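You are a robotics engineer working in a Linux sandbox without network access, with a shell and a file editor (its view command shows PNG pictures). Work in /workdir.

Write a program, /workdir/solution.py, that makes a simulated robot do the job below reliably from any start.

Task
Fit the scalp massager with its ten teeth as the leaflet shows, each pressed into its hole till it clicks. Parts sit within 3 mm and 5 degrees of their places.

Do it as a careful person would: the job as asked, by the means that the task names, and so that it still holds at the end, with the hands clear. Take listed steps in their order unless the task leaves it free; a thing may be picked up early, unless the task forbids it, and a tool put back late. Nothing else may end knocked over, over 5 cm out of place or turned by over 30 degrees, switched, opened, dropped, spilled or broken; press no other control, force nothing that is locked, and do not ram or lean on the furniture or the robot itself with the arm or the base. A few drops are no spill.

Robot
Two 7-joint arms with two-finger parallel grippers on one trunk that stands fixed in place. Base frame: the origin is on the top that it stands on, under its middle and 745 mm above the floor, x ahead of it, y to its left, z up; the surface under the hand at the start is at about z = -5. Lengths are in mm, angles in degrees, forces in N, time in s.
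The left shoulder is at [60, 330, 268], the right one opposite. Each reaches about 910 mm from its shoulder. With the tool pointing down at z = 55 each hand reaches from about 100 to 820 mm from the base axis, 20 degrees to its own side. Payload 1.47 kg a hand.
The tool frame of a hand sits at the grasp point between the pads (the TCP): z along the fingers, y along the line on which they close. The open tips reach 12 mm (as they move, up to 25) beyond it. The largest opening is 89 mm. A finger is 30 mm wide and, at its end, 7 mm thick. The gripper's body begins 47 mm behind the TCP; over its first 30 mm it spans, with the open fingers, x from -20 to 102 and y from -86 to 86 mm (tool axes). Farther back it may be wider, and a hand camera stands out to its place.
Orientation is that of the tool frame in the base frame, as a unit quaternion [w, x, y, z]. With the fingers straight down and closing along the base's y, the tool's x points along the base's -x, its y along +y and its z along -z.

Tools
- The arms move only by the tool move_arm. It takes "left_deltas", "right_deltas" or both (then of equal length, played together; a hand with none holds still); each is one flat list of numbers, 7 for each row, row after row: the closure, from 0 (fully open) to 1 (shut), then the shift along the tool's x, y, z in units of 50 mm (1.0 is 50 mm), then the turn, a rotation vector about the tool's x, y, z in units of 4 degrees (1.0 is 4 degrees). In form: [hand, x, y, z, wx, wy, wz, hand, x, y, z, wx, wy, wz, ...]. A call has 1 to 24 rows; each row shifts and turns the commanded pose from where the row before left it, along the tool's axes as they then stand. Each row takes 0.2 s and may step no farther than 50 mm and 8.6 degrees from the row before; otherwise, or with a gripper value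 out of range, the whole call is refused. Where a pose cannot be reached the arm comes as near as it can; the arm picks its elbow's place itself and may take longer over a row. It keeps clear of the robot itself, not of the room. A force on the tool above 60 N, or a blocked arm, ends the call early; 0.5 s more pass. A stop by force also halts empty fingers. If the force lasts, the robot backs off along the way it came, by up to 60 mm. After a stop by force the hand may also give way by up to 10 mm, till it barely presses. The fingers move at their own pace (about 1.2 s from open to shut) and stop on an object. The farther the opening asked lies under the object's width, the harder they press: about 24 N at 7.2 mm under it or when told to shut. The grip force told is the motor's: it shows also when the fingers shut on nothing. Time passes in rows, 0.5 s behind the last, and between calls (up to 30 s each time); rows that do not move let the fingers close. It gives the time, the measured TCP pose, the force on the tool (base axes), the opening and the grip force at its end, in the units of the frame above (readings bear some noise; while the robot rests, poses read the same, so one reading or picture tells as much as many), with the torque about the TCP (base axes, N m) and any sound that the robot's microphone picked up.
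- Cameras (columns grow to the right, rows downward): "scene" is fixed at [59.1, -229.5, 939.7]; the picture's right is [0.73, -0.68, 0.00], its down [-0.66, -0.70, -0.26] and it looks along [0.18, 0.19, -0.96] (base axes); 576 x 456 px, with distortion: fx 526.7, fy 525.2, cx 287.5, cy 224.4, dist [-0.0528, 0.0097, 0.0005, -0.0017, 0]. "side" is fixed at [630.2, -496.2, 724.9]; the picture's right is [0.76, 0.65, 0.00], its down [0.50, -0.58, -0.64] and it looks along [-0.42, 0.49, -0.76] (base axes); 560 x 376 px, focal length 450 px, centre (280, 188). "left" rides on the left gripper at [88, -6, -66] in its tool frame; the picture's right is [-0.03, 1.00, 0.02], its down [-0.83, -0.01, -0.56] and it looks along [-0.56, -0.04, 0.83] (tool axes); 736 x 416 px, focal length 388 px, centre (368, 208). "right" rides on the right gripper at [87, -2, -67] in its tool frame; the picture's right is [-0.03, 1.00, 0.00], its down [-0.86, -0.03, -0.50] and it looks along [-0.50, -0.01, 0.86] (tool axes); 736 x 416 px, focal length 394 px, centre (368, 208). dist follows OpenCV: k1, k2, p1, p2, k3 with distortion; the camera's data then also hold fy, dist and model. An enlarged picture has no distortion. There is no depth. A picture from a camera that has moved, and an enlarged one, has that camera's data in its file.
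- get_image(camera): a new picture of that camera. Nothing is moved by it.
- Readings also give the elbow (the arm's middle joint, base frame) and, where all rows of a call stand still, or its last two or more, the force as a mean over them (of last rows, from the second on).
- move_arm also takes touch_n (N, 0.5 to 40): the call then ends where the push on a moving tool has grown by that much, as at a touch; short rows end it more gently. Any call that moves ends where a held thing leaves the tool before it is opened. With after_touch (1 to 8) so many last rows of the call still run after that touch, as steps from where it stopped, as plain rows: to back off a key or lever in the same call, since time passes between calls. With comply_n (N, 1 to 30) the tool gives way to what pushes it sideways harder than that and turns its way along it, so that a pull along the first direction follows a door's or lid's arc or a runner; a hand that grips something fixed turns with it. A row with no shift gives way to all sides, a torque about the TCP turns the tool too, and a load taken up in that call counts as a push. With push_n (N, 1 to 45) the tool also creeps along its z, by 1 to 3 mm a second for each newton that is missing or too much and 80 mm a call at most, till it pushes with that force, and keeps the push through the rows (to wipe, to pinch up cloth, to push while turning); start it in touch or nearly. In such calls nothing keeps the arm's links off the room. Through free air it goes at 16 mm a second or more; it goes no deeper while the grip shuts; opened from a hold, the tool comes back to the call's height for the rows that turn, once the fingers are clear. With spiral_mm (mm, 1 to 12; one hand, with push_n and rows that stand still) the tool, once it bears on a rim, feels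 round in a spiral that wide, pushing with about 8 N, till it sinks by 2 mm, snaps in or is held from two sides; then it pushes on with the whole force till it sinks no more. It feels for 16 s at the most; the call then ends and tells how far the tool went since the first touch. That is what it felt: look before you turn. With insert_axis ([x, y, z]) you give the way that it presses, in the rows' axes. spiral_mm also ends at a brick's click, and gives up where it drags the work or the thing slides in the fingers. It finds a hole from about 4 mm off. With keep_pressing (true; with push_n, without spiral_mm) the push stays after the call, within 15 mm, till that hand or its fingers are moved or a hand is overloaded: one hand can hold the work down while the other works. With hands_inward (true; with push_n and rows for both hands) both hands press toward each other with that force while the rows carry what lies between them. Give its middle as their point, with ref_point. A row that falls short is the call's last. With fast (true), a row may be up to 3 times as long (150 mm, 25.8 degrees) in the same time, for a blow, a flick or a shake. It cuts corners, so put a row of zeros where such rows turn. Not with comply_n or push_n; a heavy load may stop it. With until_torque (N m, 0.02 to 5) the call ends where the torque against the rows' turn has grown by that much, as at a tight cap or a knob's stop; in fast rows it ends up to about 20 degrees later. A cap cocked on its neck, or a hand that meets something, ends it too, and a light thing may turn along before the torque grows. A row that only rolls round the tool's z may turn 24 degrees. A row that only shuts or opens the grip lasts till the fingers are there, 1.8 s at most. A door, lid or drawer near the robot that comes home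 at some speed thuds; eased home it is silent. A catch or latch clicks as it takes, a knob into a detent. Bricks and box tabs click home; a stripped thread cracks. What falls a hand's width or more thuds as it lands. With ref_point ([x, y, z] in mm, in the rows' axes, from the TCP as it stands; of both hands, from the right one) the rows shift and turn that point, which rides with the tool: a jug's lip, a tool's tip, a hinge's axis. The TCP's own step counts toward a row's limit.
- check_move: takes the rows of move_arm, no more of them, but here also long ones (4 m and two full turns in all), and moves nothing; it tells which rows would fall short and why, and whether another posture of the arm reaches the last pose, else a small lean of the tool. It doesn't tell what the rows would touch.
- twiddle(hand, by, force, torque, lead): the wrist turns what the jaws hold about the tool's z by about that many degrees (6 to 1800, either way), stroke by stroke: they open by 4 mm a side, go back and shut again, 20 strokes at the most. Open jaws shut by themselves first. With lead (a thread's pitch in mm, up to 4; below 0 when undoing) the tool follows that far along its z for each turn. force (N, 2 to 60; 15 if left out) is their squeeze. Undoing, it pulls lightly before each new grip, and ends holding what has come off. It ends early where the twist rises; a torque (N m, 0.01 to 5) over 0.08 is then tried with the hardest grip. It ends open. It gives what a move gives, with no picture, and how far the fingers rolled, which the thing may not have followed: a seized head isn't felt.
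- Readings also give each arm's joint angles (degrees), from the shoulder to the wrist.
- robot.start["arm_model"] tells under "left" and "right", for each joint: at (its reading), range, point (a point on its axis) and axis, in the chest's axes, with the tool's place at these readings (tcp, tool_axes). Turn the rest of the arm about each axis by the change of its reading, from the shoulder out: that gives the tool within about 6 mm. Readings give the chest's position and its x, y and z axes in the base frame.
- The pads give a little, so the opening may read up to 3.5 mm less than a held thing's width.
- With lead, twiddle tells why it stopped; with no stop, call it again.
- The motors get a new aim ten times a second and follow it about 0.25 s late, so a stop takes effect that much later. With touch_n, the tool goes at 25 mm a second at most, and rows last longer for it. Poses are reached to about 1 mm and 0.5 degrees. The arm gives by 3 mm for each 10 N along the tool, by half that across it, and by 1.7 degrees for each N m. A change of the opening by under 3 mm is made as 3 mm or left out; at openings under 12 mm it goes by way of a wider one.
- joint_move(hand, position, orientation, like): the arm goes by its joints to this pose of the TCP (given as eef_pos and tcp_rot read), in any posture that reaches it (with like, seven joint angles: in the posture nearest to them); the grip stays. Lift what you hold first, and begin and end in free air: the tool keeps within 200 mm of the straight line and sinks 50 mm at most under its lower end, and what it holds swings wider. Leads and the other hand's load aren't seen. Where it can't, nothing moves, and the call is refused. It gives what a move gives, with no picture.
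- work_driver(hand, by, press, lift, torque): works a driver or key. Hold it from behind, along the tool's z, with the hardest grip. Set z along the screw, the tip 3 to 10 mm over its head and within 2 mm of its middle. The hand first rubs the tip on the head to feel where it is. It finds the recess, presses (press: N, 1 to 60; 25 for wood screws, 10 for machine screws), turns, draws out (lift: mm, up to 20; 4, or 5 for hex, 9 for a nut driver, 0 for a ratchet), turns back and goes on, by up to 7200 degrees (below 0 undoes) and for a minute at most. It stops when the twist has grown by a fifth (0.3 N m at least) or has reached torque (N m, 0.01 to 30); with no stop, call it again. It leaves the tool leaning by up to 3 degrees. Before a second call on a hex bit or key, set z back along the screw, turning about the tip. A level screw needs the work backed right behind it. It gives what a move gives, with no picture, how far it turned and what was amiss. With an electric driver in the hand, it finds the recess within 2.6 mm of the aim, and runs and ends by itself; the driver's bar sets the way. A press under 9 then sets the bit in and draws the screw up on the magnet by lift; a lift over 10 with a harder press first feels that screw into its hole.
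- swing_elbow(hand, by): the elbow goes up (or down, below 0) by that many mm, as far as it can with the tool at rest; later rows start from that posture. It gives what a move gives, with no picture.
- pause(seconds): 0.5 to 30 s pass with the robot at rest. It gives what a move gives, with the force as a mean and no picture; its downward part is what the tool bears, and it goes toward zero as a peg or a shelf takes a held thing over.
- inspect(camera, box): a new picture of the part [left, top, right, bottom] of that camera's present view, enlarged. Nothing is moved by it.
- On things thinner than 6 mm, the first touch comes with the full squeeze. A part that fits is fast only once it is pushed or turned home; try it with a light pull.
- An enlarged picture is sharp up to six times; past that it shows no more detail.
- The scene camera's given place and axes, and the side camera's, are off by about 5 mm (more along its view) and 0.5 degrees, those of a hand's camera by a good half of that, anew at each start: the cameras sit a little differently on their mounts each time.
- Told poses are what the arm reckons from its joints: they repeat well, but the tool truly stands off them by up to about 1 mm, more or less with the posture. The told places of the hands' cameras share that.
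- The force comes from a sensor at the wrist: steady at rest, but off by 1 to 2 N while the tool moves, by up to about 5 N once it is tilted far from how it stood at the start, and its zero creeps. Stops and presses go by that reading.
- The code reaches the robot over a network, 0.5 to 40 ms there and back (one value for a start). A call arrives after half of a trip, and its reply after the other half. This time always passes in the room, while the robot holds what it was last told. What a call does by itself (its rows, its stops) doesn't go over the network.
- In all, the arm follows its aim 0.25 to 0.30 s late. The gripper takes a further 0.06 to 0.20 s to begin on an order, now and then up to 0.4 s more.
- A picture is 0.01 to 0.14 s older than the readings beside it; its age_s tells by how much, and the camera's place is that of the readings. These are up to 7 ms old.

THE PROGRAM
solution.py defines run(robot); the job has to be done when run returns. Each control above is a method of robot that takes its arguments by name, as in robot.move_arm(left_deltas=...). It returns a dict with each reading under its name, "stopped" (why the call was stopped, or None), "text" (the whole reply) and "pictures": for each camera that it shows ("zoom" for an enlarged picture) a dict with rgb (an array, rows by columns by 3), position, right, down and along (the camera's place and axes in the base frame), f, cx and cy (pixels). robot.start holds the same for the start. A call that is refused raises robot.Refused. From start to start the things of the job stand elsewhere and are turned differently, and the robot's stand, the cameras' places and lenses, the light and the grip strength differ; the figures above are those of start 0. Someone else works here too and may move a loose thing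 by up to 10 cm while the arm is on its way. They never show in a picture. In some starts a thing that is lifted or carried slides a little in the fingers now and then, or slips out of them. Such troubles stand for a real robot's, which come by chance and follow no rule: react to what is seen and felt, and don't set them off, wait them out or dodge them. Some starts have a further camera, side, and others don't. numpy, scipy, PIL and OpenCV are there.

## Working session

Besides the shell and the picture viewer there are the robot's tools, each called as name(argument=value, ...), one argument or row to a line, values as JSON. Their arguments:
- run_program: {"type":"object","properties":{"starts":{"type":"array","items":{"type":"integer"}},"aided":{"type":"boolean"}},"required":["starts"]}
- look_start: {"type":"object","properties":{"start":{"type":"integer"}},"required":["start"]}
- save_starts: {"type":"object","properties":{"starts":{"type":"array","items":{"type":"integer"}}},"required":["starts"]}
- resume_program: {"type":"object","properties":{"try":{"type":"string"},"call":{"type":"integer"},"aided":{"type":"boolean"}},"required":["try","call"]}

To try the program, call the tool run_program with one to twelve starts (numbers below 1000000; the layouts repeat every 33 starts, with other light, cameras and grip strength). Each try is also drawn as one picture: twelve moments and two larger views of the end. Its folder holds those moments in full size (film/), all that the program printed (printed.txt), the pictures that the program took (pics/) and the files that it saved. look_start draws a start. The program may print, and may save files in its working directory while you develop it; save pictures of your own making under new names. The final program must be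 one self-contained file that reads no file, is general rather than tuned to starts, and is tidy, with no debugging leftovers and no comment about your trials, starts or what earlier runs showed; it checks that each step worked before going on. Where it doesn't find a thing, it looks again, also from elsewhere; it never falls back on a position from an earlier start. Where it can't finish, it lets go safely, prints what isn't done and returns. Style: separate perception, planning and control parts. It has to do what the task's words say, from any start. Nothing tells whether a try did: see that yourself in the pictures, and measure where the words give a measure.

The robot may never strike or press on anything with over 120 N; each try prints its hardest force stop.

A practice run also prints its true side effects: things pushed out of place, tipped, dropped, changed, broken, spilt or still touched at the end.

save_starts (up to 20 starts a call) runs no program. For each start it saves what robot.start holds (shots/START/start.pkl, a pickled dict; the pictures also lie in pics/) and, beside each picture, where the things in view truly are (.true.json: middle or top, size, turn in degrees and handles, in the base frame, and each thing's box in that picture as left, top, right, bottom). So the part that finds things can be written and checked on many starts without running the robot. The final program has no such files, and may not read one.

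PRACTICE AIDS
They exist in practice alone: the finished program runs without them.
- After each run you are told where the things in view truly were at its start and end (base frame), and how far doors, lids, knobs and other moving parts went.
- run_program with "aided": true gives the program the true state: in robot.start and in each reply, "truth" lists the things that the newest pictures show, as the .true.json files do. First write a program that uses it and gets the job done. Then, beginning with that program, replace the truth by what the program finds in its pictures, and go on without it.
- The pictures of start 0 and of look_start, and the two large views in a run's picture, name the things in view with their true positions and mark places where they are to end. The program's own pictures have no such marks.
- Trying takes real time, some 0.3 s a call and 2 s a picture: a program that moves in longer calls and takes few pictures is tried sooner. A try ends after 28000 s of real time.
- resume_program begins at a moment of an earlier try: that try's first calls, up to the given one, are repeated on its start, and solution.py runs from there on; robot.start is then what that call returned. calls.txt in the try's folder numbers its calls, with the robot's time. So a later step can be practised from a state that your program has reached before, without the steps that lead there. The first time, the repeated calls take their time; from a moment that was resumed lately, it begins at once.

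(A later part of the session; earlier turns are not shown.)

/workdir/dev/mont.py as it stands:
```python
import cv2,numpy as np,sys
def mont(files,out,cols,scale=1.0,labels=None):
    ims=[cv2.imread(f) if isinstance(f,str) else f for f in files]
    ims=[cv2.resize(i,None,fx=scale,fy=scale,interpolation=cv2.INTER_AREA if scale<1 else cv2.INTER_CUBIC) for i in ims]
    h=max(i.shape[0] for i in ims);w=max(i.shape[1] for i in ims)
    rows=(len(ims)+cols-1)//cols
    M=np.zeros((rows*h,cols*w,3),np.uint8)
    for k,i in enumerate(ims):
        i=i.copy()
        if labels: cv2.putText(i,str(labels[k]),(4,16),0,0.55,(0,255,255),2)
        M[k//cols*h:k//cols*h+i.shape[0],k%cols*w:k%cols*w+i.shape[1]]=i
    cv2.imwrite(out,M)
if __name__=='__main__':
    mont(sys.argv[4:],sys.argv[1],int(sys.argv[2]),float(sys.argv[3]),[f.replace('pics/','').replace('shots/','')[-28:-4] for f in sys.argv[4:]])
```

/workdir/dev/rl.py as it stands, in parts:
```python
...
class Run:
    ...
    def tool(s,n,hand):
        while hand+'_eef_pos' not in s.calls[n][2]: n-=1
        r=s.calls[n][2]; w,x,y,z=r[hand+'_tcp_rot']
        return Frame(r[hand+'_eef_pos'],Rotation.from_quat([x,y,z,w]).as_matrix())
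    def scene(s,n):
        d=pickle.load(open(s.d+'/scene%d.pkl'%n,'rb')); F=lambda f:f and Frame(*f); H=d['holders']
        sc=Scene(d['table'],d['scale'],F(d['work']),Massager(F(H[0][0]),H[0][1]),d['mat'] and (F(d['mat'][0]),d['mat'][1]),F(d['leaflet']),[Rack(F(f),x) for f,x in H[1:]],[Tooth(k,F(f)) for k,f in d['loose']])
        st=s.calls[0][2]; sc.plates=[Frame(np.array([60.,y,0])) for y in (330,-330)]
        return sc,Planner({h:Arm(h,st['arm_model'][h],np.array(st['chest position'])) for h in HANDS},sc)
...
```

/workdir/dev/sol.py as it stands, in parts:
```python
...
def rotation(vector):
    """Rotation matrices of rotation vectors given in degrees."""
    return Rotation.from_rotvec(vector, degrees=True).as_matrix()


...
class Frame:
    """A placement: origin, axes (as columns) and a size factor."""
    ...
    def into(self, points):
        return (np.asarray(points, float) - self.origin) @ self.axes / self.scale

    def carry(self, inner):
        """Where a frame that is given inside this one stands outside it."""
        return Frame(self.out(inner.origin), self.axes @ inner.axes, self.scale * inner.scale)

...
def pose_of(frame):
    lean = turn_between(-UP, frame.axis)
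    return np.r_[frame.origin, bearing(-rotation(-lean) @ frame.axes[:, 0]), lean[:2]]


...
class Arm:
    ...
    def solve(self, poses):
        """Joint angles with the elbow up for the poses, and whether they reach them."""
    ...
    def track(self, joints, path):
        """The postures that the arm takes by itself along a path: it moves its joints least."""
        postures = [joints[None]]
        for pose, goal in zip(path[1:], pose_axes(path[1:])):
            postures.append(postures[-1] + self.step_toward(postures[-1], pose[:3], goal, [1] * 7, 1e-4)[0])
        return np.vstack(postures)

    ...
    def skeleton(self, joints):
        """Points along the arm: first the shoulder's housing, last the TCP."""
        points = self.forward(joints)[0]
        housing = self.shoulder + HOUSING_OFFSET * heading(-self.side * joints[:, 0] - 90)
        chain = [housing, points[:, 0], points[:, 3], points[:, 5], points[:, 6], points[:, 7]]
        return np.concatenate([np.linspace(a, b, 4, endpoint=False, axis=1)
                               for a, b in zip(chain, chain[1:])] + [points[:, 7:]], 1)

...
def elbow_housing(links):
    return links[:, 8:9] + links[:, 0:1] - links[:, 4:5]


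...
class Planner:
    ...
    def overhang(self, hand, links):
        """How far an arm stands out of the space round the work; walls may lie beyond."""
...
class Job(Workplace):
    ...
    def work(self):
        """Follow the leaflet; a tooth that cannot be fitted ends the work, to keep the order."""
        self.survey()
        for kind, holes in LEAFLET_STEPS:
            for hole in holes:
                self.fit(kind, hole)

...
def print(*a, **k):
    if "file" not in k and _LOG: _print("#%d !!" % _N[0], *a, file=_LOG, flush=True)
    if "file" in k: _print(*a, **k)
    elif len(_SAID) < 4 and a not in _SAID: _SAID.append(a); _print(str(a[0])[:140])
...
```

```bash
cd /workdir/dev; cat > t1.py <<'E'
from rl import *
np.set_printoptions(precision=1,suppress=True,linewidth=220)
sc,pl=Run('35_248').scene(240)
print('work',sc.work.origin,sc.work.yaw,'sh',sc.work.into(pl.arms['right'].shoulder), 'leaflet',sc.leaflet.origin,sc.leaflet.yaw)
for run,a,b in (('37_248',357,374),('37_83',378,394)):
    r=Run(run); arm=pl.arms['right']
    for i in range(a,b):
        n,k,x=r.calls[i]
        if 'right_eef_pos' in x:
            J=np.array(x['right_joint angles']); L=arm.skeleton(J[None]); p=pose_of(r.tool(i,'right'))
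            print(i,n,[ (q,len(v)//7) for q,v in k.items() if 'deltas' in q],k.get('hand',''),p,J,'planned',arm.solve(p[None])[0][0][[0,2,6]],'elbow',sc.work.into(L[0,8]),'hous',sc.work.into(elbow_housing(L)[0,0]),'over',pl.overhang('right',L),[l for l in x['text'].split('\n') if 'leant' in l or 'out of reach' in l])
        else: print(i,n,x['text'][:150])
E
python t1.py; grep -n "^#3[5-7]" ../runs/037_start248/log.txt | cut -c1-200;  grep -n "^#3[7-9]" ../runs/037_start83/log.txt | cut -c1-200
```

```text
work [171.3  65.   11.7] -102.54647451536775 sh [409.8 -22.6 256.5] leaflet [305.9  -5.7  -5. ] -93.53150814545809
357 move_arm [('right_deltas', 4)]  [222.  282.1  81.9 -45.2   8.6   8.2] [ 69.4  36.8   3.6  92.   11.5  46.2 -70.4] planned [ 72.3   0.1 -72. ] elbow [194.    4.7 459.8] hous [203.8  74.  459.8] over [-259.7] []
358 check_move every row is in reach
359 move_arm [('left_deltas', 7)]  [221.8 282.2  81.5 -45.2   8.6   8.2] [ 69.4  36.8   3.6  92.   11.5  46.2 -70.4] planned [ 72.3   0.1 -72. ] elbow [194.    4.7 459.8] hous [203.8  74.  459.8] over [-259.7] []
360 check_move every row is in reach
361 move_arm [('right_deltas', 24)]  [ 131.    20.   432.7 -132.5   -2.4    6.3] [ 73.1 -16.5   1.1  99.4   5.9 101.1  27.6] planned [74.6 -0.  28. ] elbow [442.6 -26.1 552.4] hous [447.9  43.7 552.4] over [-91.8] []
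362 move_arm [('right_deltas', 14)]  [105.2 -89.5 432.4 154.2  -7.6  -2.8] [ 57.9 -35.7  14.7 112.1   3.4 109.   96.1] planned [ 83.5   0.  108.3] elbow [527.6 -78.6 524.2] hous [551.1 -12.6 524.2] over [6.9] []
363 joint_move [] right [104.9 -89.5 432.4 154.2  -7.7  -2.6] [ 78.7 -33.9   2.7 112.1  -2.5 108.9 106. ] planned [ 83.3   0.  108.2] elbow [529.8 -22.4 529. ] hous [528.2  47.5 529. ] over [-11.1] []
364 move_arm [('right_deltas', 4)]  [  99.8 -111.1  432.4  139.3   -8.8   -4.6] [ 73.5 -37.4   6.9 114.   -2.2 110.9 118.7] planned [ 86.1   0.  125.1] elbow [545.6 -38.3 521. ] hous [550.5  31.5 521. ] over [9.8] []
365 joint_move [] right [  99.8 -111.1  432.3  139.5   -8.8   -4.6] [ 80.  -37.1   3.4 114.   -3.9 111.1 121.9] planned [ 86.1   0.  125. ] elbow [544.8 -19.7 521.9] hous [541.7  50.2 521.9] over [2.5] []
366 move_arm [('right_deltas', 4)]  [  94.3 -133.2  432.2  124.8   -9.7   -6.4] [ 75.9 -40.7   6.9 115.9  -3.7 113.2 134.9] planned [ 89.2   0.1 142.2] elbow [561.2 -33.  512.7] hous [563.1  37.  512.7] over [22.8] []
367 joint_move [] right [  94.4 -133.1  432.2  124.8   -9.7   -6.4] [ 82.2 -40.3   3.7 115.8  -5.4 113.5 138.3] planned [ 89.2   0.1 142.1] elbow [559.2 -13.6 513.9] hous [553.4  56.2 513.9] over [14.9] []
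368 move_arm [('right_deltas', 9)]  [  95.8 -130.1  345.4  124.7  -11.3   -6.3] [ 83.1 -44.3   3.1 132.9  -5.  102.1 139.9] planned [ 88.3   0.1 142.8] elbow [576.4  -9.  502.9] hous [569.5  60.7 502.9] over [32.5] ['the right upper arm leant on something, up to 126 N']
369 pause []  [  96.3 -130.4  330.8  124.7  -11.9   -6.1] [ 83.5 -44.4   2.8 135.3  -5.1 100.5 140.3] planned [ 88.    0.1 142.8] elbow [576.7  -7.5 502.6] hous [569.4  62.1 502.6] over [32.9] ['the right upper arm leant on something, up to 15 N']
370 check_move every row is in reach
371 move_arm [('right_deltas', 8)]  [  95.  -132.1  132.4   94.6  -12.    -0.6] [ 77.2 -39.6   5.3 165.4   1.   65.9 165.8] planned [ 82.4   0.  169. ] elbow [556.3 -28.1 515.7] hous [556.6  41.9 515.7] over [16.8] ['the right upper arm leant on something, up to 5 N']
372 inspect 3.41 times; it has an f, cx and cy of its own
373 inspect 3.89 times; it has an f, cx and cy of its own
378 move_arm [('left_deltas', 1)]  [  97.4 -130.    97.7  -99.7  -12.2    2.9] [ 76.4 -32.6   2.9 167.8   2.3  57.4  -3.1] planned [79.  -0.  -1.7] elbow [523.5 -27.3 531.7] hous [524.8  42.7 531.7] over [-15.] []
379 check_move every row is in reach
380 move_arm [('left_deltas', 24)]  [  97.3 -130.    97.7  -99.7  -12.2    2.9] [ 76.4 -32.7   2.9 167.8   2.3  57.4  -3.1] planned [79.  -0.  -1.7] elbow [523.9 -27.3 531.5] hous [525.2  42.6 531.5] over [-14.5] []
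381 move_arm [('left_deltas', 2)]  [  97.4 -129.9   97.7  -99.7  -12.2    2.9] [ 76.4 -32.6   2.9 167.7   2.3  57.4  -3.1] planned [79.  -0.  -1.7] elbow [523.5 -27.3 531.7] hous [524.8  42.7 531.7] over [-15.] []
382 inspect 2.25 times; it has an f, cx and cy of its own
383 move_arm [('left_deltas', 3)]  [  97.4 -130.    97.7  -99.7  -12.2    2.9] [ 76.4 -32.6   2.9 167.8   2.3  57.4  -3.1] planned [79.  -0.  -1.7] elbow [523.5 -27.3 531.7] hous [524.8  42.7 531.7] over [-15.] []
384 move_arm [('left_deltas', 7)]  [  97.4 -130.    97.7  -99.7  -12.2    2.9] [ 76.4 -32.6   2.9 167.8   2.3  57.4  -3.1] planned [79.  -0.  -1.7] elbow [523.5 -27.3 531.7] hous [524.8  42.7 531.7] over [-15.] []
385 move_arm [('left_deltas', 1)]  [  97.4 -130.    97.7  -99.7  -12.2    2.9] [ 76.4 -32.6   2.9 167.8   2.3  57.4  -3.1] planned [79.  -0.  -1.7] elbow [523.5 -27.3 531.7] hous [524.8  42.7 531.7] over [-15.] []
386 move_arm [('left_deltas', 4)]  [  97.4 -130.    97.7  -99.7  -12.2    2.9] [ 76.4 -32.6   2.9 167.8   2.3  57.4  -3.1] planned [79.  -0.  -1.7] elbow [523.5 -27.3 531.7] hous [524.8  42.7 531.7] over [-15.] []
387 check_move every row is in reach
388 move_arm [('right_deltas', 13)]  [ 317.6 -171.   283.6 -148.    -5.3    1.1] [ 50.9 -32.3 -12.8 135.7 -10.4  80.3  10.5] planned [34.6  0.   3.5] elbow [516.4 -62.9 531.6] hous [547.7  -0.2 531.6] over [4.5] ['the right upper arm leant on something, up to 27 N']
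389 joint_move [] right [ 317.5 -170.9  283.7 -148.    -5.3    1.1] [ 34.8 -31.4  -0.1 135.9  -4.   79.4   3.6] planned [34.6  0.   3.5] elbow [489.2 -95.6 534. ] hous [536.7 -44.1 534. ] over [-6.6] []
390 move_arm [('right_deltas', 4)]  [ 347.1 -253.4  297.6 -164.9   -3.     0.9] [ 26.2 -34.8  -6.9 136.   -6.6  80.5   6.7] planned [17.   0.   2.4] elbow [ 492.6 -115.7  526.9] hous [547.2 -71.9 526.9] over [6.2] []
391 joint_move [] right [ 347.  -252.8  297.6 -164.9   -3.1    0.9] [ 16.5 -34.5   0.5 136.1  -2.4  80.1   2.3] planned [17.2  0.   2.7] elbow [ 469.  -130.1  527.8] hous [530.2 -96.1 527.8] over [-8.9] []
392 move_arm [('right_deltas', 5)]  [ 315.  -375.9  319.1  170.     0.5    0.3] [  3.7 -44.1  -9.5 137.9  -6.2  86.1   7.3] planned [-10.6  -0.   -0.6] elbow [ 464.8 -180.3  503. ] hous [ 532.  -160.7  503. ] over [-2.] []
393 check_move every row is in reach
24:#35 fingers left 0.826 [1.5 0.399 -4.3]
25:#35 option Option right 0.706 [286.6 198.1 215.0 300.0 26.0 15.0] None  
26:#35 park left 4.3 0.343 [-174.8 736.9 240.0 300.0]
235:#353 sight 3 [219.2 285.1 10.3] [1.5 -0.312 -0.197] [0.35 0 0.759] 59
236:#356 grip 9.1 9.8 [-0.2 0 0.8] [-0.563 0.799 -0.427]
237:#357 option Option right 2.5 [99.1 -133.1 59.9 35.0 -6.6 9.9] None  
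238:#357 option Option right 2.7 [94.1 -132.4 59.9 125.0 -9.9 -6.6] None  
239:#357 park left 10.5 8.4 [360.9 220.5 390.0 280.0]
240:#359   arms right
241:#363 posture right 25.6 3.1 4.8 [-0.3 0 0] 1.1
242:#365 posture right 12.6 0.948 6.1 [0 0 -0.1] 0.9
243:#367 posture right 13.3 0.911 7.0 [0.1 0.1 0] 1
244:#368   stopped stopped in row 4 (right hand): the arm was blocked (upper arm on something outside); the commanded pose is now the measured one
245:#369 !! At hole 3 of the near row: the right arm was stopped on its way (stopped in row 4 (right hand): the arm was blocked (upper arm on something outside); the commanded pose is now the measured
246:#369 option Option right 2.6 [95.8 -131.7 59.9 95.0 -11.9 -0.773] None  
247:#372 held [-7.5 -0.153 54.6] [0.55 0.28 -0.741] [0.051 0.503 0.013] 0.907 97
248:#373 sight 3 [96.1 -133.9 10.4] [-0.225 1.3 -0.002] [0.942 0.78 0.827] 107
249:#375 held [-7.4 -0.175 54.5] [0.116 -0.022 -0.059] [0.06 0.129 0.013] 0.894 97
250:#376 sight 3 [96.4 -133.6 10.5] [0.309 0.311 0.044] [0.846 0.839 0.751] 108
251:#378 felt -2.7 [0 -0.2 0.9]
252:#378 depth 8.2 [0.232 0.333]
25:#38 fingers left 0.783 [-1.4 2.6 0.08]
26:#38 candidate short 0.988 [273.2 341.8 -2.4] 150.0
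27:#38 candidate short 0.987 [148.2 344.3 -2.4] 75.0
28:#38 candidate short 0.537 [261.9 346.8 -2.4] 172.5
29:#38 candidate short 0.507 [146.9 331.8 -2.4] 97.5
30:#38 candidate short 0.456 [284.4 336.8 -2.4] 172.5
31:#39 confirm [[272.0 341.1 -2.4] 152.0 0.919 150]
243:#370 sight 3 [97.1 -135.6 10.5] [0.95 0.176 -0.536] [0.93 0.826 0.604] 120
244:#372 held [6.6 0.37 55.0] [0.125 0.021 -0.072] [-0.384 0.117 0.083] 0.817 119
245:#373 sight 3 [96.6 -134.8 11.3] [-0.496 0.881 0.746] [0.792 0.73 0.707] 133
246:#375 felt -3.5 [0.1 -0.5 0.5]
247:#375 depth 9.0 [-0.759 0.302]
248:#377 option Pick left 17.0 [254.9 318.6 63.8 180.0 0 24.0] 24.0 [0 0 21.8] True
249:#382 sight 1 [244.2 316.9 11.0] [-1.8 -1.7 1.04] [0.647 0.779 0.757] 206
250:#385 grip 8.7 9.8 [-0.6 -0.3 -0.3] [0.221 -0.319 -0.385]
251:#386 option Option left 4.1 [261.6 85.2 23.9 255.0 46.1 -12.4] None  
252:#386 park right 4.6 0.032 [316.2 -375.2 320.0 -190.0]
253:#389 posture right -16.3 1.4 0.232 [-0.1 0.1 0.1] 1.1
254:#391 posture right -9.2 0.475 0.494 [-0.1 0.6 0] 1
255:#394 posture left 37.1 6.2 0.164 [0.3 0 0.2] 1.6
256:#396 posture left 42.1 9.0 2.3 [0.2 -0.1 -0.2] 1.6
257:#398 posture left 18.2 1.5 0.729 [0.3 -0.2 -0.2] 1.1
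```

```bash
cd /workdir/dev; cat > t1.py <<'E'
from rl import *
np.set_printoptions(precision=1,suppress=True,linewidth=220)
sc,pl=Run('35_248').scene(240)
def replay(r,i,hand):
    n,k,x=r.calls[i]; j=i-1
    while hand+'_eef_pos' not in r.calls[j][2]: j-=1
    f=r.tool(j,hand); path=[pose_of(f)]
    for q in np.array(k[hand+'_deltas']).reshape(-1,7):
        g=f.carry(Frame(q[1:4]*50,rotation(q[4:]*4)))
        for u in (1/3,2/3,1): path.append(pose_of(f.carry(Frame(u*q[1:4]*50,rotation(u*q[4:]*4)))))
        f=g
    path=np.array(path)
    return path,pl.arms[hand].track(np.array(r.calls[j][2][hand+'_joint angles']),path)
for run,i in (('37_83',388),('37_248',368),('37_248',371)):
    r=Run(run); path,J=replay(r,i,'right'); arm=pl.arms['right']; L=arm.skeleton(J); P=arm.skeleton(arm.solve(path)[0])
    print(run)
    for a in range(0,len(J),3): print(path[a],J[a,[0,2]],sc.work.into(L[a,8]),sc.work.into(elbow_housing(L)[a,0]),pl.overhang('right',L)[a].round(1),pl.overhang('right',P)[a].round(1))
E
python t1.py; grep "rack\|measured" ../runs/037_start83/log.txt | head; grep "rack\|measured" ../runs/037_start248/log.txt | head
```

```text
37_83
[  97.4 -130.    97.7  -99.7  -12.2    2.9] [76.4  2.9] [523.5 -27.3 531.7] [524.8  42.7 531.7] -15.0 -17.8
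[  96.4 -130.6  134.6  -99.6  -11.8    2. ] [76.6  3.3] [554.5 -27.7 516.7] [555.5  42.3 516.7] 15.7 11.8
[  96.4 -130.6  173.5  -99.6  -11.8    2. ] [76.6  3. ] [571.  -27.8 506.8] [572.   42.2 506.8] 32.2 28.4
[  96.4 -130.6  212.4  -99.6  -11.8    2. ] [76.5  2.8] [579.4 -27.9 501.2] [580.5  42.1 501.2] 40.7 36.9
[  96.4 -130.6  241.5  -99.6  -11.8    2. ] [76.5  2.6] [581.7 -28.  499.6] [582.9  42.  499.6] 43.1 39.4
[ 123.4 -117.3  247.  -105.9  -10.9    1.9] [73.1  1.2] [565.5 -35.6 510. ] [570.9  34.2 510. ] 30.4 29.2
[ 153.3 -108.5  252.5 -112.2  -10.1    1.7] [69.8 -0.5] [550.6 -41.1 518.2] [560.   28.3 518.2] 19.0 19.2
[ 185.2 -105.   258.  -118.5   -9.3    1.6] [66.5 -2.5] [537.7 -44.9 524.4] [551.   23.8 524.4] 9.7 10.4
[ 217.7 -107.8  263.4 -124.8   -8.5    1.4] [63.4 -4.7] [527.6 -47.7 528.8] [544.6  20.2 528.8] 3.1 3.0
[ 249.3 -117.   268.9 -131.1   -7.7    1.3] [60.3 -7.1] [520.6 -50.1 531.5] [541.3  16.8 531.5] -0.5 -2.5
[ 278.4 -132.5  274.4 -137.4   -6.8    1.2] [57.2 -9.5] [517.  -52.9 532.6] [541.3  12.7 532.6] -0.9 -6.4
[ 303.7 -153.8  279.9 -143.7   -6.     1. ] [ 54.1 -12. ] [516.7 -56.9 532.3] [544.4   7.4 532.3] 1.8 -7.1
[ 317.8 -170.8  283.5 -147.9   -5.5    0.9] [ 52.  -13.6] [518.1 -60.4 531.3] [548.1   2.9 531.3] 5.2 -6.9
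[ 317.8 -170.8  283.5 -147.9   -5.5    0.9] [ 52.  -13.6] [518.  -60.3 531.3] [548.    2.9 531.3] 5.1 -6.9
37_248
[  94.4 -133.1  432.2  124.8   -9.7   -6.4] [82.2  3.7] [559.2 -13.6 513.9] [553.4  56.2 513.9] 14.9 12.9
[  94.3 -132.9  392.2  124.8   -9.7   -6.4] [82.5  3.6] [573.2 -11.6 505.2] [567.1  58.2 505.2] 29.1 26.9
[  94.2 -132.8  352.2  124.8   -9.7   -6.4] [82.7  3.6] [583.9  -9.9 497.7] [577.5  59.8 497.7] 39.9 37.8
[  94.1 -132.6  312.2  124.8   -9.7   -6.4] [82.9  3.7] [591.6  -8.5 491.9] [584.9  61.2 491.9] 47.7 45.6
[  94.  -132.5  272.2  124.8   -9.7   -6.4] [83.2  3.8] [596.   -7.5 488.3] [589.1  62.2 488.3] 52.2 50.1
[  93.9 -132.3  232.2  124.8   -9.7   -6.4] [83.3  3.9] [596.5  -7.  487.9] [589.4  62.6 487.9] 52.8 50.7
[  93.8 -132.2  192.2  124.8   -9.7   -6.4] [83.4  4.1] [592.1  -7.4 491.5] [584.8  62.3 491.5] 48.3 46.2
[  93.7 -132.   152.2  124.8   -9.7   -6.4] [83.4  4.4] [580.5  -8.9 500.1] [573.3  60.7 500.1] 36.6 34.5
[  93.7 -131.9  132.2  124.8   -9.7   -6.4] [83.3  4.6] [570.7 -10.4 506.8] [563.6  59.3 506.8] 26.6 24.9
[  93.7 -131.9  132.2  124.8   -9.7   -6.4] [83.3  4.6] [570.5 -10.4 506.9] [563.4  59.2 506.9] 26.5 24.9
37_248
[  96.3 -130.4  330.8  124.7  -11.9   -6.1] [83.5  2.8] [576.7  -7.5 502.6] [569.4  62.1 502.6] 32.9 32.0
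[ 100.8 -105.2  307.1  121.1  -11.9   -5.5] [82.3  3. ] [557.7 -12.8 514.7] [551.8  56.9 514.7] 13.5 12.5
[104.7 -83.6 283.4 117.6 -11.9  -4.8] [81.2  3.2] [537.7 -17.3 525.3] [533.2  52.6 525.3] -5.8 -7.6
[107.9 -65.4 251.7 112.8 -11.9  -4. ] [79.9  3.6] [517.1 -21.3 534.2] [514.1  48.6 534.2] -25.2 -28.4
[107.8 -65.7 212.2 106.9 -11.9  -2.9] [78.7  4.1] [509.8 -24.2 536.9] [508.3  45.7 536.9] -31.2 -35.8
[104.4 -84.2 180.6 102.1 -11.9  -2. ] [78.   4.6] [520.5 -25.7 532.9] [519.9  44.2 532.9] -19.8 -25.0
[ 100.4 -106.2  156.9   98.5  -11.9   -1.4] [77.6  4.9] [536.5 -26.7 525.9] [536.4  43.3 525.9] -3.4 -8.8
[  95.8 -131.7  133.1   95.   -11.9   -0.8] [77.3  5.2] [556.7 -27.6 515.4] [556.9  42.4 515.4] 17.1 11.4
[  95.8 -131.7  133.1   95.   -11.9   -0.8] [77.3  5.2] [556.8 -27.6 515.4] [556.9  42.4 515.4] 17.1 11.4
#9 measured [171.9 64.0 12.2] -100.6 0.979 [0.594 0.824 0.626 0.377]
#18 rack [213.2 291.8 10.5] [[0 medium] [1 long] [2 long] [3 medium] [4 long]] [0.593 0.775] [1.5 1.5 1.5 1.5 1.5]
#28 rack [121.7 -120.4 9.7] [[1 medium] [2 long] [4 medium]] [0.902 0.929 0.834] [1.3 1.5 1.5 1.3 1.5]
#9 measured [171.2 65.0 11.8] -100.8 0.977 [0.603 0.799 0.641 0.803]
#26 rack [123.3 -120.8 10.4] [[1 medium] [2 long] [4 medium]] [0.86 0.909 0.818] [1.3 1.5 1.4 1.3 1.5]
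#32 rack [215.7 293.2 10.7] [[0 medium] [1 long] [2 long] [3 medium] [4 long]] [0.849 0.852] [1.5 1.5 1.5 1.5 1.5]
#368   stopped stopped in row 4 (right hand): the arm was blocked (upper arm on something outside); the commanded pose is now the measured one
#369 !! At hole 3 of the near row: the right arm was stopped on its way (stopped in row 4 (right hand): the arm was blocked (upper arm on something outside); the commanded pose is now the measured one).
```

```bash
cd /workdir/runs/; for s in 83 116; do echo == $s; grep "option [PND]\|!!\|confirm\|grip\|touch\|heard" 037_start$s/log.txt | cut -c1-150 | awk '/heard/{n++} n>=1&&n<2' ; done; echo; grep "option [PND]\|!!\|confirm\|grip\|touch\|heard" 037_start149/log.txt | cut -c1-150 | tail -52; tail -22 037_start248/log.txt | cut -c1-150
```

```text
== 83
#111   heard snap
#113 option Drag left 15.3 [272.1 300.9 64.4 180.0 0 24.0] 24.0 [0 0 21.8] True
#124 grip 9.2 9.8 [-0.4 -0.1 -0.5] [0.31 0.611 0.53]
#128 option Nudge left 13.7 [156.3 352.9 22.8 166.9 -50.6 11.8] 0  
#135 option Nudge left 13.7 [156.3 352.9 22.8 -13.1 -50.6 11.8] 0  
#141 option Nudge left 14.6 [157.2 345.0 25.6 -35.1 -31.9 22.4] 0  
#147 option Nudge left 14.0 [158.2 352.4 22.8 166.9 -50.6 11.8] 0  
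#153 option Nudge left 14.0 [158.2 352.4 22.8 -13.1 -50.6 11.8] 0  
#163 touch -1.11 [1.1 -0.1 0.5]
#169 confirm [[150.8 340.9 -2.2] -103.3 0.753 130]
#169 option Nudge left 14.4 [156.5 353.1 23.0 188.7 -51.4 -7.9] 0  
#188 touch 0.14 [1.3 -0.5 2.1]
#194 confirm [[151.9 340.9 -1.8] -103.3 0.753 117]
#194 option Nudge left 12.6 [163.4 349.4 23.4 -13.3 -50.6 12.0] 0  
#202 touch -2.0 [0.8 -0.3 1.2]
#208 confirm [[156.0 339.4 -2.3] -103.6 0.772 131]
#208 option Pick right 17.3 [204.9 320.7 57.4 135.0 17.0 17.0] 24.0 [0 0 21.8] True
#221 grip 9.2 9.8 [0.4 0.1 0.1] [0.179 0.191 -0.01]
#236 option Nudge left 12.4 [166.2 337.2 25.7 -53.6 -23.1 31.4] 0  
#243 touch -1.4 [0 0.4 0.2]
#249 confirm [[158.7 340.0 -2.5] -104.8 0.3 121]
#261 confirm [[168.3 337.9 -2.5] -107.7 0.93 149]
#261 option Pick left 10.0 [172.0 349.8 22.1 72.3 -38.1 12.1] 17.0 [-12.0 0 21.8] False
#283 touch 5.7 [0.8 0.2 1.2]
#285 !! At hole 3 of the near row: the fingers did not get the loose tooth.
#290 confirm [[167.1 337.3 -2.4] -107.7 0.928 149]
#290 option Pick left 9.5 [170.9 349.1 22.3 72.3 -38.1 12.2] 17.0 [-12.0 0 21.8] False
#298 touch 5.5 [1 0.5 1.2]
#300 !! At hole 3 of the near row: the fingers did not get the loose tooth.
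#305 confirm [[166.9 337.6 -2.3] -107.7 0.934 149]
#305 option Pick left 9.7 [170.8 352.8 21.2 79.3 -49.1 9.3] 17.0 [-12.6 0 21.2] False
#315 touch 5.5 [0.9 0.2 1.5]
#317 !! At hole 3 of the near row: the fingers did not get the loose tooth.
#322 confirm [[166.9 337.4 -2.4] -107.7 0.934 149]
#322 option Pick left 9.4 [170.7 349.2 22.3 72.3 -38.1 12.2] 17.0 [-12.0 0 21.8] False
#330 touch 5.5 [0.6 0.6 0.9]
#332 !! At hole 3 of the near row: the fingers did not get the loose tooth.
#337 confirm [[166.9 337.3 -2.3] -107.7 0.927 149]
#337 option Pick left 9.7 [170.7 352.6 21.2 79.3 -49.1 9.3] 17.0 [-12.6 0 21.2] False
#345 touch 5.6 [0.3 0.2 1.4]
#347 !! At hole 3 of the near row: the fingers did not get the loose tooth.
#352 confirm [[167.1 337.3 -2.3] -107.7 0.928 149]
#352 option Pick right 17.0 [219.3 281.4 58.2 135.0 8.5 8.5] 24.0 [0 0 21.8] True
#362 grip 9.2 9.8 [0.4 -0.1 -0.1] [0.919 -0.002 0.28]
#377 option Pick left 17.0 [254.9 318.6 63.8 180.0 0 24.0] 24.0 [0 0 21.8] True
#385 grip 8.7 9.8 [-0.6 -0.3 -0.3] [0.221 -0.319 -0.385]
#405 confirm [[269.0 114.3 -3.0] -104.7 0.845 214]
#405 option Nudge right 12.7 [163.6 298.7 17.1 252.3 9.1 28.6] 0  
#420 option Nudge right 13.4 [163.6 298.7 17.1 72.3 9.1 28.6] 0  
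#426 option Nudge left 12.5 [163.6 298.7 17.1 252.3 9.1 28.6] 0  
#433 option Nudge left 12.5 [163.6 298.7 17.1 72.3 9.1 28.6] 0  
#439 option Nudge left 13.1 [165.8 302.5 20.2 252.3 -5.1 33.1] 0  
#447 touch -0.468 [-0.2 -0.3 -1]
#453 confirm [[166.7 375.1 -2.4] -108.2 0.36 61]
#460 confirm [[173.4 361.0 -2.4] -111.1 0.933 150]
#460 option Pick right 8.7 [177.0 359.5 20.4 -21.1 14.4 37.3] 48.2 [-11.7 0 20.0] False
#468 !! At hole 3 of the near row: the right arm fell short of its goal.
#474 confirm [[173.2 361.1 -2.4] -111.2 0.926 150]
#474 option Pick right 8.8 [176.8 359.7 20.4 -21.2 14.4 37.3] 48.2 [-11.7 0 20.0] False
#480 option Pick left 7.8 [176.7 369.5 22.4 -118.2 -26.5 14.2] 24.0 [11.0 0 22.1] False
#491 touch 0.164 [0.8 0.1 0.8]
#493 grip 9.5 9.8 [0.7 -0.3 0.6] [0.59 0.152 1.16]
#507 confirm [[257.1 48.4 -1.9] -106.5 0.807 91]
#507 option Pick left 3.4 [251.1 28.1 20.3 -106.5 52.7 -15.6] 24.0 [-12.8 0 20.7] True
#517 touch 0.275 [-3.5 -2.2 0.1]
#519 grip 8.7 9.8 [-3.2 -2.6 -0.5] [-0.932 -0.642 1.07]
== 116
#123   heard snap
#125 option Drag left 15.6 [269.8 302.0 66.9 180.0 0 12.0] 24.0 [0 0 21.8] True
#144 grip 9.2 9.7 [-0.4 0.4 0.3] [0.018 -0.475 0.036]
#148 option Nudge left 12.5 [162.1 349.2 24.7 -13.4 -50.6 12.1] 0  
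#156 touch -1.19 [0.7 0.9 -0.5]
#162 confirm [[157.0 340.5 -0.349] -104.0 0.862 128]
#162 option Pick left 10.2 [160.6 352.3 24.3 69.0 -37.3 14.3] 17.0 [-12.1 0 21.9] False
#175 !! At hole 3 of the near row: the left arm fell short of its goal.
#183 confirm [[159.9 339.2 -0.507] -103.9 0.916 148]
#183 option Pick left 9.6 [163.4 350.9 24.1 69.1 -37.4 14.3] 24.0 [-12.1 0 21.8] False
#190 option Pick left 9.8 [163.4 351.0 24.2 69.1 -37.4 14.3] 17.0 [-12.1 0 21.9] False
#197 option Nudge left 18.3 [169.3 346.4 24.6 306.1 -30.6 42.0] 0  
#206 touch -0.991 [-1.2 1.5 0.5]
#212 confirm [[148.0 344.0 -0.591] -101.8 0.289 100]
#221 confirm [[158.3 338.0 -0.419] -104.2 0.882 149]
#221 option Nudge left 10.8 [169.9 346.4 24.7 165.8 -50.4 12.7] 0  
#230 touch -2.4 [0.7 0.8 -0.1]
#236 confirm [[161.2 339.3 -0.486] -104.7 0.816 134]
#236 option Pick left 8.8 [164.3 351.2 24.1 75.3 -38.7 10.2] 24.0 [-12.1 0 21.8] False
#243 option Pick left 9.2 [164.3 351.3 24.2 75.3 -38.7 10.2] 17.0 [-12.1 0 21.9] False
#250 option Pick left 9.1 [164.8 351.0 24.1 68.3 -37.2 14.8] 24.0 [-12.1 0 21.8] False
#258 !! At hole 3 of the near row: the left arm fell short of its goal.
#266 confirm [[161.2 338.6 -0.414] -104.7 0.868 148]
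#266 option Pick right 17.4 [209.8 326.4 59.3 150.0 6.0 10.4] 24.0 [0 0 21.8] True
#279 grip 9.2 9.7 [-0.2 0.4 0.1] [0.059 0.147 -0.282]
#294 option Pick right 17.0 [221.1 283.0 58.4 315.0 8.5 8.5] 24.0 [0 0 21.8] True
#301 option Pick left 17.0 [226.5 283.9 57.0 165.0 6.2 23.2] 24.0 [0 0 21.8] True
#308 grip 9.2 9.7 [-1 0.7 0.4] [0.472 0.27 -0.755]
#324 option Nudge left 12.7 [172.8 334.0 27.5 -54.7 -22.5 31.8] 0  
#331 touch -3.0 [-0.7 1.3 0.7]
#337 confirm [[169.0 337.8 -0.169] -107.3 0.883 116]
#337 option Nudge left 10.6 [167.3 349.8 25.0 342.7 -49.6 15.5] 0  
#343 touch -2.5 [0.4 0.7 -0.4]
#349 confirm [[163.4 339.1 -0.333] -104.1 0.873 126]
#349 option Pick left 8.7 [166.2 354.4 23.2 82.9 -49.6 6.2] 24.0 [-12.7 0 21.2] False
#361 touch -1.05 [1 0.6 -0.8]
#363 grip 10.5 9.7 [1 0.6 -0.6] [0.038 -1.3 -1.05]
#375 confirm [[63.6 117.5 -0.451] -179.9 0.927 149]
#375 option Pick left 4.4 [41.2 117.5 20.7 -179.9 0.137 -60.0] 17.0 [-13.0 0 20.3] True
#394 touch -1.6 [1.6 -1.2 -1]
#396 grip 8.8 9.7 [1.7 -1.3 -1.3] [0.284 -0.083 -0.673]

#272 confirm [[163.6 348.9 -0.415] -98.4 0.829 143]
#272 option Pick left 8.5 [165.1 355.3 24.1 74.6 -38.6 10.6] 24.0 [-12.1 0 21.8] False
#280 !! At hole 3 of the near row: the left arm was stopped on its way (stopped in row 2 (left hand): the arm was blocked (arm near the robot's body);
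#285 confirm [[163.2 348.8 -0.165] -98.3 0.871 153]
#285 option Pick left 8.8 [164.4 364.3 23.4 88.7 -50.0 1.09] 24.0 [-12.7 0 21.2] False
#292 option Pick left 8.6 [164.7 355.2 24.4 74.7 -38.6 10.5] 24.0 [-12.1 0 21.8] False
#298 option Pick left 8.4 [164.9 360.9 24.5 81.7 -39.6 5.7] 24.0 [-12.1 0 21.8] False
#304 option Pick left 8.8 [165.5 360.8 24.5 74.7 -38.6 10.5] 24.0 [-12.1 0 21.8] False
#310 option Pick left 9.5 [164.4 364.4 23.4 88.7 -50.0 1.09] 17.0 [-12.7 0 21.3] False
#317 option Nudge left 18.1 [175.3 353.0 25.0 311.7 -34.6 38.8] 0  
#327 touch -3.2 [0.3 -1.4 0.9]
#333 confirm [[156.7 351.3 0.076] -98.0 0.855 102]
#333 option Nudge left 10.2 [169.4 357.0 25.2 150.0 -45.0 26.0] 0  
#340 touch -3.2 [0.2 -1.4 0.7]
#346 confirm [[163.1 348.7 -0.398] -99.5 0.847 145]
#346 option Pick right 17.4 [210.2 326.0 60.0 150.0 6.0 10.4] 24.0 [0 0 21.8] True
#359 grip 8.8 9.6 [0.1 -0.1 0.5] [-0.305 -0.295 0.614]
#372 option Nudge left 11.5 [175.1 345.3 27.5 -49.5 -25.3 29.6] 0  
#380 touch -3.2 [0.2 -0.8 0.5]
#386 confirm [[166.6 349.7 0.335] -100.9 0.778 116]
#386 option Nudge left 11.7 [170.1 360.9 25.5 147.1 -43.7 28.2] 0  
#393 touch -1.5 [0.3 -1.4 -0.1]
#399 confirm [[161.1 349.4 -0.249] -101.9 0.827 143]
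#399 option Nudge left 10.8 [171.3 347.6 27.7 -51.9 -24.1 30.7] 0  
#406 touch -3.1 [0.3 -0.6 0.7]
#412 confirm [[159.4 351.8 0.123] -101.6 0.846 114]
#412 option Nudge left 10.3 [174.2 355.5 25.2 146.4 -43.3 28.8] 0  
#419 touch -3.5 [0.4 -1.4 0.5]
#425 confirm [[165.6 348.9 -0.348] -103.0 0.824 145]
#425 option Nudge left 12.0 [169.4 359.9 24.8 145.0 -42.6 29.8] 0  
#431 touch -0.997 [0.3 -1.4 -0.2]
#437 confirm [[158.7 350.7 -0.248] -103.5 0.855 143]
#437 option Nudge left 10.0 [168.2 359.7 24.9 166.5 -50.6 12.2] 0  
#443 touch -3.2 [0.4 -1.6 0.1]
#449 confirm [[160.1 348.4 -0.031] -103.8 0.661 132]
#449 option Nudge left 10.0 [171.7 356.9 25.1 166.2 -50.5 12.4] 0  
#455 touch -3.4 [0.5 -1.2 0.1]
#461 confirm [[162.8 350.0 -0.116] -104.9 0.832 133]
#461 option Nudge left 10.9 [173.0 347.6 27.8 -54.9 -22.4 31.9] 0  
#468 touch -3.3 [0.2 -0.7 1.2]
#474 confirm [[166.1 350.7 0.194] -106.3 0.841 115]
#474 option Nudge left 11.4 [170.6 361.5 25.3 141.7 -40.8 32.3] 0  
#481 touch -1.01 [0.4 -0.9 0.2]
#487 confirm [[157.5 351.6 0.221] -106.5 0.804 144]
#487 option Nudge left 9.5 [165.6 360.7 25.3 163.5 -49.9 14.8] 0  
#493 touch -2.3 [0.6 -1.2 -0.1]
#499 confirm [[160.0 351.7 0.092] -106.9 0.894 133]
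#499 option Nudge left 10.1 [172.0 359.6 25.2 -16.9 -49.8 15.1] 0  
#506 touch -2.5 [0.4 -1.2 0]
#512 confirm [[160.9 350.7 -0.004] -108.5 0.888 129]
#512 !! Giving up: hole 3 of the near row could not be fitted.
#518 !! Not done: short tooth in hole 3 of the near row; medium tooth in hole 2 of the far row; medium tooth in hole 4 of the far row; medium tooth in
#472    guess [139.9 301.8 -4.1] -112.3 -0.026 0.83 [0.866 0.92 0.84] [97 94 89]
#472    guess [140.6 301.0 -3.2] 66.1 -0.01 0.459 [0.583 0.407 0.494] [71 71 64]
#472   found [[139.8 301.9 -4.3] -112.6 -0.036]
#472 stuck 
#472 !! At hole 3 of the near row: no short tooth is in reach.
#472 stuck 
#472 !! At hole 3 of the near row: no short tooth is in reach.
#472 stuck 
#472 !! At hole 3 of the near row: no short tooth is in reach.
#472 stuck 
#472 !! At hole 3 of the near row: no short tooth is in reach.
#472 stuck 
#472 !! At hole 3 of the near row: no short tooth is in reach.
#472 stuck 
#472 !! At hole 3 of the near row: no short tooth is in reach.
#472 stuck 
#472 !! At hole 3 of the near row: no short tooth is in reach.
#472 stuck 
#472 !! At hole 3 of the near row: no short tooth is in reach.
#472 !! Giving up: hole 3 of the near row could not be fitted.
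#474 !! Not done: short tooth in hole 3 of the near row; medium tooth in hole 2 of the far row; medium tooth in hole 4 of the far row; medium tooth in
#474 real 844.7 cpu 203.9
```

```bash
cd /workdir; cat src/10_models.py; ls dev | head -80
```

```text
# ======================================================================
# Models of the things (at their nominal size) and of the hand
# ======================================================================

# A tooth's frame sits at the tip of its peg, with z toward its round top.
TOOTH_LENGTH = {"short": 39.0, "medium": 47.0, "long": 55.0}
TOOTH_RADIUS = 5.0
TOOTH_TAPER = 1.2
PEG_LENGTH = 9.0
FREE_DEPTH = 6.5        # a peg slides in about this far before it has to be pressed

# The massager's frame sits in the middle of its top, with x toward the handle.
# The rows are named as in the leaflet's figures, where the handle is on the right.
MASSAGER_HEIGHT = 16.0
MAT_HEIGHT = 4.0
LEAFLET_STEPS = [
    ("short", [("far", 3), ("near", 3)]),
    ("medium", [("far", 2), ("far", 4)]),
    ("medium", [("near", 2), ("near", 4)]),
    ("long", [("far", 1), ("far", 5)]),
    ("long", [("near", 1), ("near", 5)]),
]

# A rack's frame sits in the middle of its top, with x along its long side.
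RACK_HEIGHT = 19.0

# The leaflet's frame sits in the middle of its lower edge, with y up the page.
LEAFLET_SLOPE = 60.0
LEAFLET_BOX = ((-212, 0, -170), (212, 305, 0))
LEAFLET_FIGURES = np.array([(-155, 188, 0), (-45, 168, 0), (54, 163, 0), (163, 175, 0),
                            (-155, 44, 0), (-53, 47, 0), (50, 62, 0), (146, 63, 0)], float)

# Each arm's column stands on a plate, whose frame sits under the shoulder.
PLATE_BOX = ((-88, -66, -15), (82, 66, 0))

FINGER_HALF_WIDTH = 15.7
FINGER_THICKNESS = 7.0
FULL_OPENING = 89.0
PICK_OPENING = 24.0
RELEASE_OPENING = 14.5
PAD_GIVE = 0.7


def tooth_solids(kind):
    top = TOOTH_LENGTH[kind]
    return [rings([(0, 2.0), (1.5, 3.5), (PEG_LENGTH, 3.5)]),
            rings([(PEG_LENGTH, 5.23), (top - 2.8, 4.55), (top - 1.6, 4.3), (top - 0.7, 3.65),
                   (top - 0.2, 2.9), (top, 2.0)])]


def massager_solids():
    """Head and handle: slabs with rounded edges."""
    head = [(-105.2, 12.5), (-104.7, 16), (-103.2, 19.2), (-101, 21.7), (-98, 23.7), (-95, 24.7),
            (-92, 25), (6, 25), (10, 24.5), (14, 23), (30, 14.2), (37, 12.5)]
    handle = [(30, 12.2), (85, 15.3), (92, 14.3), (99, 11), (103.5, 6.5), (105.2, 2)]
    solids = []
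    for half in (head, handle):
        ring = np.array(half + [(x, -y) for x, y in half[::-1]], float)
        way = unit(np.roll(ring, -1, 0) - ring) + unit(ring - np.roll(ring, 1, 0))
        inward = unit(way)[:, ::-1] * [1, -1]
        levels = [(0, 4), (-0.3, 2.5), (-1.2, 1.2), (-2.5, 0.3), (-4, 0), (-12, 0), (-13.5, 0.3),
                  (-14.8, 1.2), (-16, 4)]
        solids.append(np.vstack([np.c_[ring + inset * inward, np.full(len(ring), z)]
                                 for z, inset in levels]))
    return solids


def tip_reach(opening):
    """How far the finger tips stand beyond the TCP; they swing on 55 mm links."""
    sideways = opening / 2 - 8.9
    return math.sqrt(55.0 ** 2 - sideways ** 2) - 30.1


def hand_boxes(opening):
    """Boxes round the hand in the tool frame; the first four are the fingers."""
    tip, half, wide = tip_reach(opening), opening / 2, FINGER_HALF_WIDTH
    boxes = []
    for thick, low, high in ((FINGER_THICKNESS, tip - 18, tip), (12.5, tip - 50, tip - 18)):
        boxes += [((-wide, half, low), (wide, half + thick, high)),
                  ((-wide, -half - thick, low), (wide, -half, high))]
    knuckle, body = half + 36, 51 + 0.4 * opening
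    return np.array(boxes + [
        ((-20, -knuckle, -50), (20, knuckle, tip - 47)), ((-20, -body, -105), (20, body, -47)),
        ((-39, -52, -150), (39, 52, -68)), ((-45, -45, -200), (45, 45, -150)),
        ((70, -22, -92), (106, 22, -47)), ((35, -12, -112), (90, 12, -66))])


@dataclass(eq=False)
class Tooth:
    kind: str
    frame: Frame

    @property
    def length(self):
        return TOOTH_LENGTH[self.kind] * self.frame.scale

    def below_top(self, depth):
        return self.frame.origin + (self.length - depth) * self.frame.axis

    @property
    def middle(self):
        return self.below_top(self.length / 2)

    @property
    def flat(self):
        return abs(self.frame.axis[2]) < 0.1

    @property
    def erect(self):
        return self.frame.axis[2] > 0.98

    def solids(self):
        return [self.frame.out(solid) for solid in tooth_solids(self.kind)]

    def balls(self):
        """The tooth as a chain of spheres (x, y, z, radius)."""
        top = TOOTH_LENGTH[self.kind]
        height = np.linspace(3.5, top - 3.8, 12)
        radius = np.interp(height, [8, 12, top], [3.5, 5.2, 4.6]) * self.frame.scale
        return np.c_[self.frame.out(height[:, None] * UP), radius]


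@dataclass(eq=False)
class Holder:
    """The massager or a rack: a block with holes, some of which hold a tooth."""
    frame: Frame
    filled: dict = field(default_factory=dict)
    holes, bore, boxes, body = {}, 0.0, [], []

    def mouth(self, hole):
        return self.frame.out(self.holes[hole])

    def seated(self, hole, kind=None):
        """The tooth that stands, or would stand, in a hole."""
        seat = self.frame.carry(Frame(self.holes[hole] - PEG_LENGTH * UP))
        return Tooth(kind or self.filled[hole], seat)

    def teeth(self):
        return [self.seated(hole) for hole in self.filled]

    def corners(self):
        return [self.frame.out(corners(box)) for box in self.boxes]


class Massager(Holder):
    holes = {(row, i + 1): np.array([first + 19.0 * i, y, 0.0])
             for row, first, y in (("far", -79.1, 12.5), ("near", -88.6, -12.5)) for i in range(5)}
    bore = 3.68
    boxes = [((-105, -25, -16), (25, 25, 0)), ((25, -16, -16), (106, 16, 0))]
    body = massager_solids()


class Rack(Holder):
    holes = dict(enumerate(np.array([(-48, 20, 0), (0, 20, 0), (48, 20, 0), (-24, -20, 0), (24, -20, 0)])))
    bore = 4.15
    boxes = [((-61.8, -35.8, -13), (61.8, 35.8, 0)), ((-65, -40, -18), (65, 40, -13))]
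    body = [corners(box) for box in boxes]


@dataclass
class Scene:
    """What is known of the things on the table."""
    table: float = -5.0
    scale: float = 1.0
    work: Frame = None      # where the massager lay at first
    massager: Holder = None
    mat: tuple = None
    leaflet: Frame = None
    racks: list = field(default_factory=list)
    loose: list = field(default_factory=list)
    plates: list = field(default_factory=list)

    def holders(self):
        return ([self.massager] if self.massager else []) + self.racks

    def teeth(self, without=None):
        teeth = self.loose + [tooth for holder in self.holders() for tooth in holder.teeth()]
        return [t for t in teeth
                if without is None or np.linalg.norm(t.middle - without.middle) > 6]

    def blocks(self):
        """(frame, box) of all that a tooth may lie on."""
        blocks = [(holder.frame, box) for holder in self.holders() for box in holder.boxes]
        return blocks + ([self.mat] if self.mat else []) + [(plate, PLATE_BOX) for plate in self.plates]

    def ground(self, point):
        """Height of the surface under a point."""
        height = self.table
        for frame, (low, high) in self.blocks():
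            local = frame.into(point)
            if np.all(local[:2] > low[:2]) and np.all(local[:2] < high[:2]):
                height = max(height, frame.out(high)[2])
        return height

    def lying(self, kind, middle, yaw):
        """A tooth that lies flat on what is under that point, with its top toward the yaw."""
        axis = heading(yaw, -TOOTH_TAPER)
        middle = np.r_[middle[:2], self.ground(middle) + TOOTH_RADIUS * self.scale]
        return Tooth(kind, Frame.along(middle - axis * TOOTH_LENGTH[kind] * self.scale / 2, axis, self.scale))

a.txt
a1.txt
a2.txt
a535.txt
a565.txt
b.txt
base.py
build.sh
cache
dev_rows.pkl
dropgt.py
drops.py
e1.py
ed.py
final.py
fing.npy
fing.py
heldcases.py
j.py
lf.py
lg.sh
m.png
m2.png
mkprobe.py
mont.py
moves.pkl
off.py
p1.py
p2.py
probe.py
probe2.py
rackcases.py
rl.py
s1.txt
s2.txt
show.py
shp.py
sim.py
simall.sh
sm.py
sol.py
src_v1
src_v2
sum.sh
t1.py
t10.py
t11.py
t12.py
t13.py
t14.py
t15.py
t16.py
t17.py
t18.py
t19.py
t2.py
t20.py
t21.py
t22.py
t23.py
t24.py
t25.py
t26.py
t27.py
t28.py
t29.out
t29.py
t3.py
t30.py
t31.py
t32.py
t33.py
t34.py
t35.py
t36.py
t37.py
t38.py
t39.py
t4.py
t40.py
```

```bash
cd /workdir; cat > solution.py <<'E'
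import numpy as np, cv2
from scipy.spatial.transform import Rotation as R
def run(robot):
    s=robot.start; w,x,y,z=s['left_tcp_rot']; A=R.from_quat([x,y,z,w]).as_matrix(); p=np.array(s['left_eef_pos'])
    print(p,s['left_contact_force'])
    def mv(d,n,**k):
        rows=[1.0,*(A.T@np.array(d,float)/50/n),0,0,0]*n
        r=robot.move_arm(left_deltas=[float(v) for v in rows],**k); print(r['left_eef_pos'],r['left_contact_force'],(r['stopped'] or '')[:40])
    def pic(n): cv2.imwrite('q%d.png'%n,robot.get_image(camera='left')['pictures']['left']['rgb'][...,::-1])
    pic(0)
    mv((0,0,-1),1)
    u=np.array([np.cos(np.radians(75)),np.sin(np.radians(75)),0])
    for i in range(3):
        mv(u*20,7,touch_n=10); pic(i+1)
    mv((0,0,30),3)
E
```

```text
(no output)
```

resume_program(
  try="035_start248",
  call=175,
)

```text
start 248: the program ran to its end; ended at 316 s after 9 calls; force stops 0; side effects: none; picture: runs/038_start248/film.png
truly, at the start (base frame, mm): long wooden tooth middle [173.0, -108.0, 30.0], turned 43.0 degrees; medium wooden tooth middle [174.0, 322.0, 26.0], turned -21.0 degrees; short wooden tooth middle [270.0, 335.0, -1.0], turned 81.0 degrees; medium wooden tooth middle [188.0, 279.0, 26.0], turned 8.0 degrees; long wooden tooth middle [219.0, 312.0, 30.0], turned -138.0 degrees; long wooden tooth middle [234.0, 269.0, 30.0], turned -57.0 degrees; medium wooden tooth middle [143.0, -143.0, 26.0], turned -90.0 degrees; short wooden tooth middle [152.0, 340.0, -1.0], turned 170.0 degrees; medium wooden tooth middle [127.0, -100.0, 26.0], turned -118.0 degrees; long wooden tooth middle [265.0, 302.0, 30.0], turned 117.0 degrees; leaflet middle [410.0, -7.0, 135.0], turned -93.0 degrees; wooden massager back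 middle [172.0, 64.0, 6.0], turned -101.0 degrees; muslin middle [306.0, 570.0, 15.0], its own corners [[370.0, 499.0, -6.0], [372.0, 614.0, -5.0], [269.0, 632.0, -6.0], [244.0, 456.0, -6.0]], 21% lying open; green rubber mat middle [172.0, 63.0, -4.0], turned -101.0 degrees; tooth rack middle [124.0, -119.0, 3.0], turned -100.0 degrees; tooth rack middle [215.0, 293.0, 3.0], turned -102.0 degrees
truly, at the end (base frame, mm): long wooden tooth middle [173.0, -108.0, 30.0], turned 43.0 degrees; medium wooden tooth middle [205.0, 327.0, 26.0], turned -21.0 degrees; short wooden tooth middle [191.0, 101.0, 24.0], turned -25.0 degrees; medium wooden tooth middle [219.0, 285.0, 26.0], turned 7.0 degrees; long wooden tooth middle [250.0, 317.0, 30.0], turned -138.0 degrees; long wooden tooth middle [265.0, 275.0, 30.0], turned -58.0 degrees; medium wooden tooth middle [143.0, -143.0, 26.0], turned -90.0 degrees; short wooden tooth middle [153.0, 343.0, -1.0], turned 172.0 degrees; medium wooden tooth middle [127.0, -100.0, 26.0], turned -118.0 degrees; long wooden tooth middle [297.0, 308.0, 30.0], turned 117.0 degrees; tooth rack middle [246.0, 298.0, 3.0], turned -102.0 degrees; muslin middle [306.0, 570.0, 15.0], its own corners [[370.0, 499.0, -6.0], [372.0, 614.0, -5.0], [269.0, 632.0, -6.0], [244.0, 456.0, -6.0]], 21% lying open; leaflet middle [410.0, -7.0, 135.0], turned -93.0 degrees; wooden massager back middle [171.0, 64.0, 6.0], turned -100.0 degrees; green rubber mat middle [172.0, 63.0, -4.0], turned -101.0 degrees; yellow coarse sieve middle [94.0, 812.0, 7.0], turned -97.0 degrees
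[160.3 349.1  23.5] [0.1, 0.2, 3.6]
[160.3, 349.2, 23.5] [0.4, 0.0, 7.8] 
[164.8, 369.4, 21.0] [-0.1, 0.8, -1.0] 
[170.7, 389.6, 20.8] [-0.1, 0.8, -1.3] 
[175.7, 408.8, 21.4] [-0.4, 0.6, -1.4] 
[175.6, 408.4, 51.6] [-0.4, 0.6, -1.4]
```

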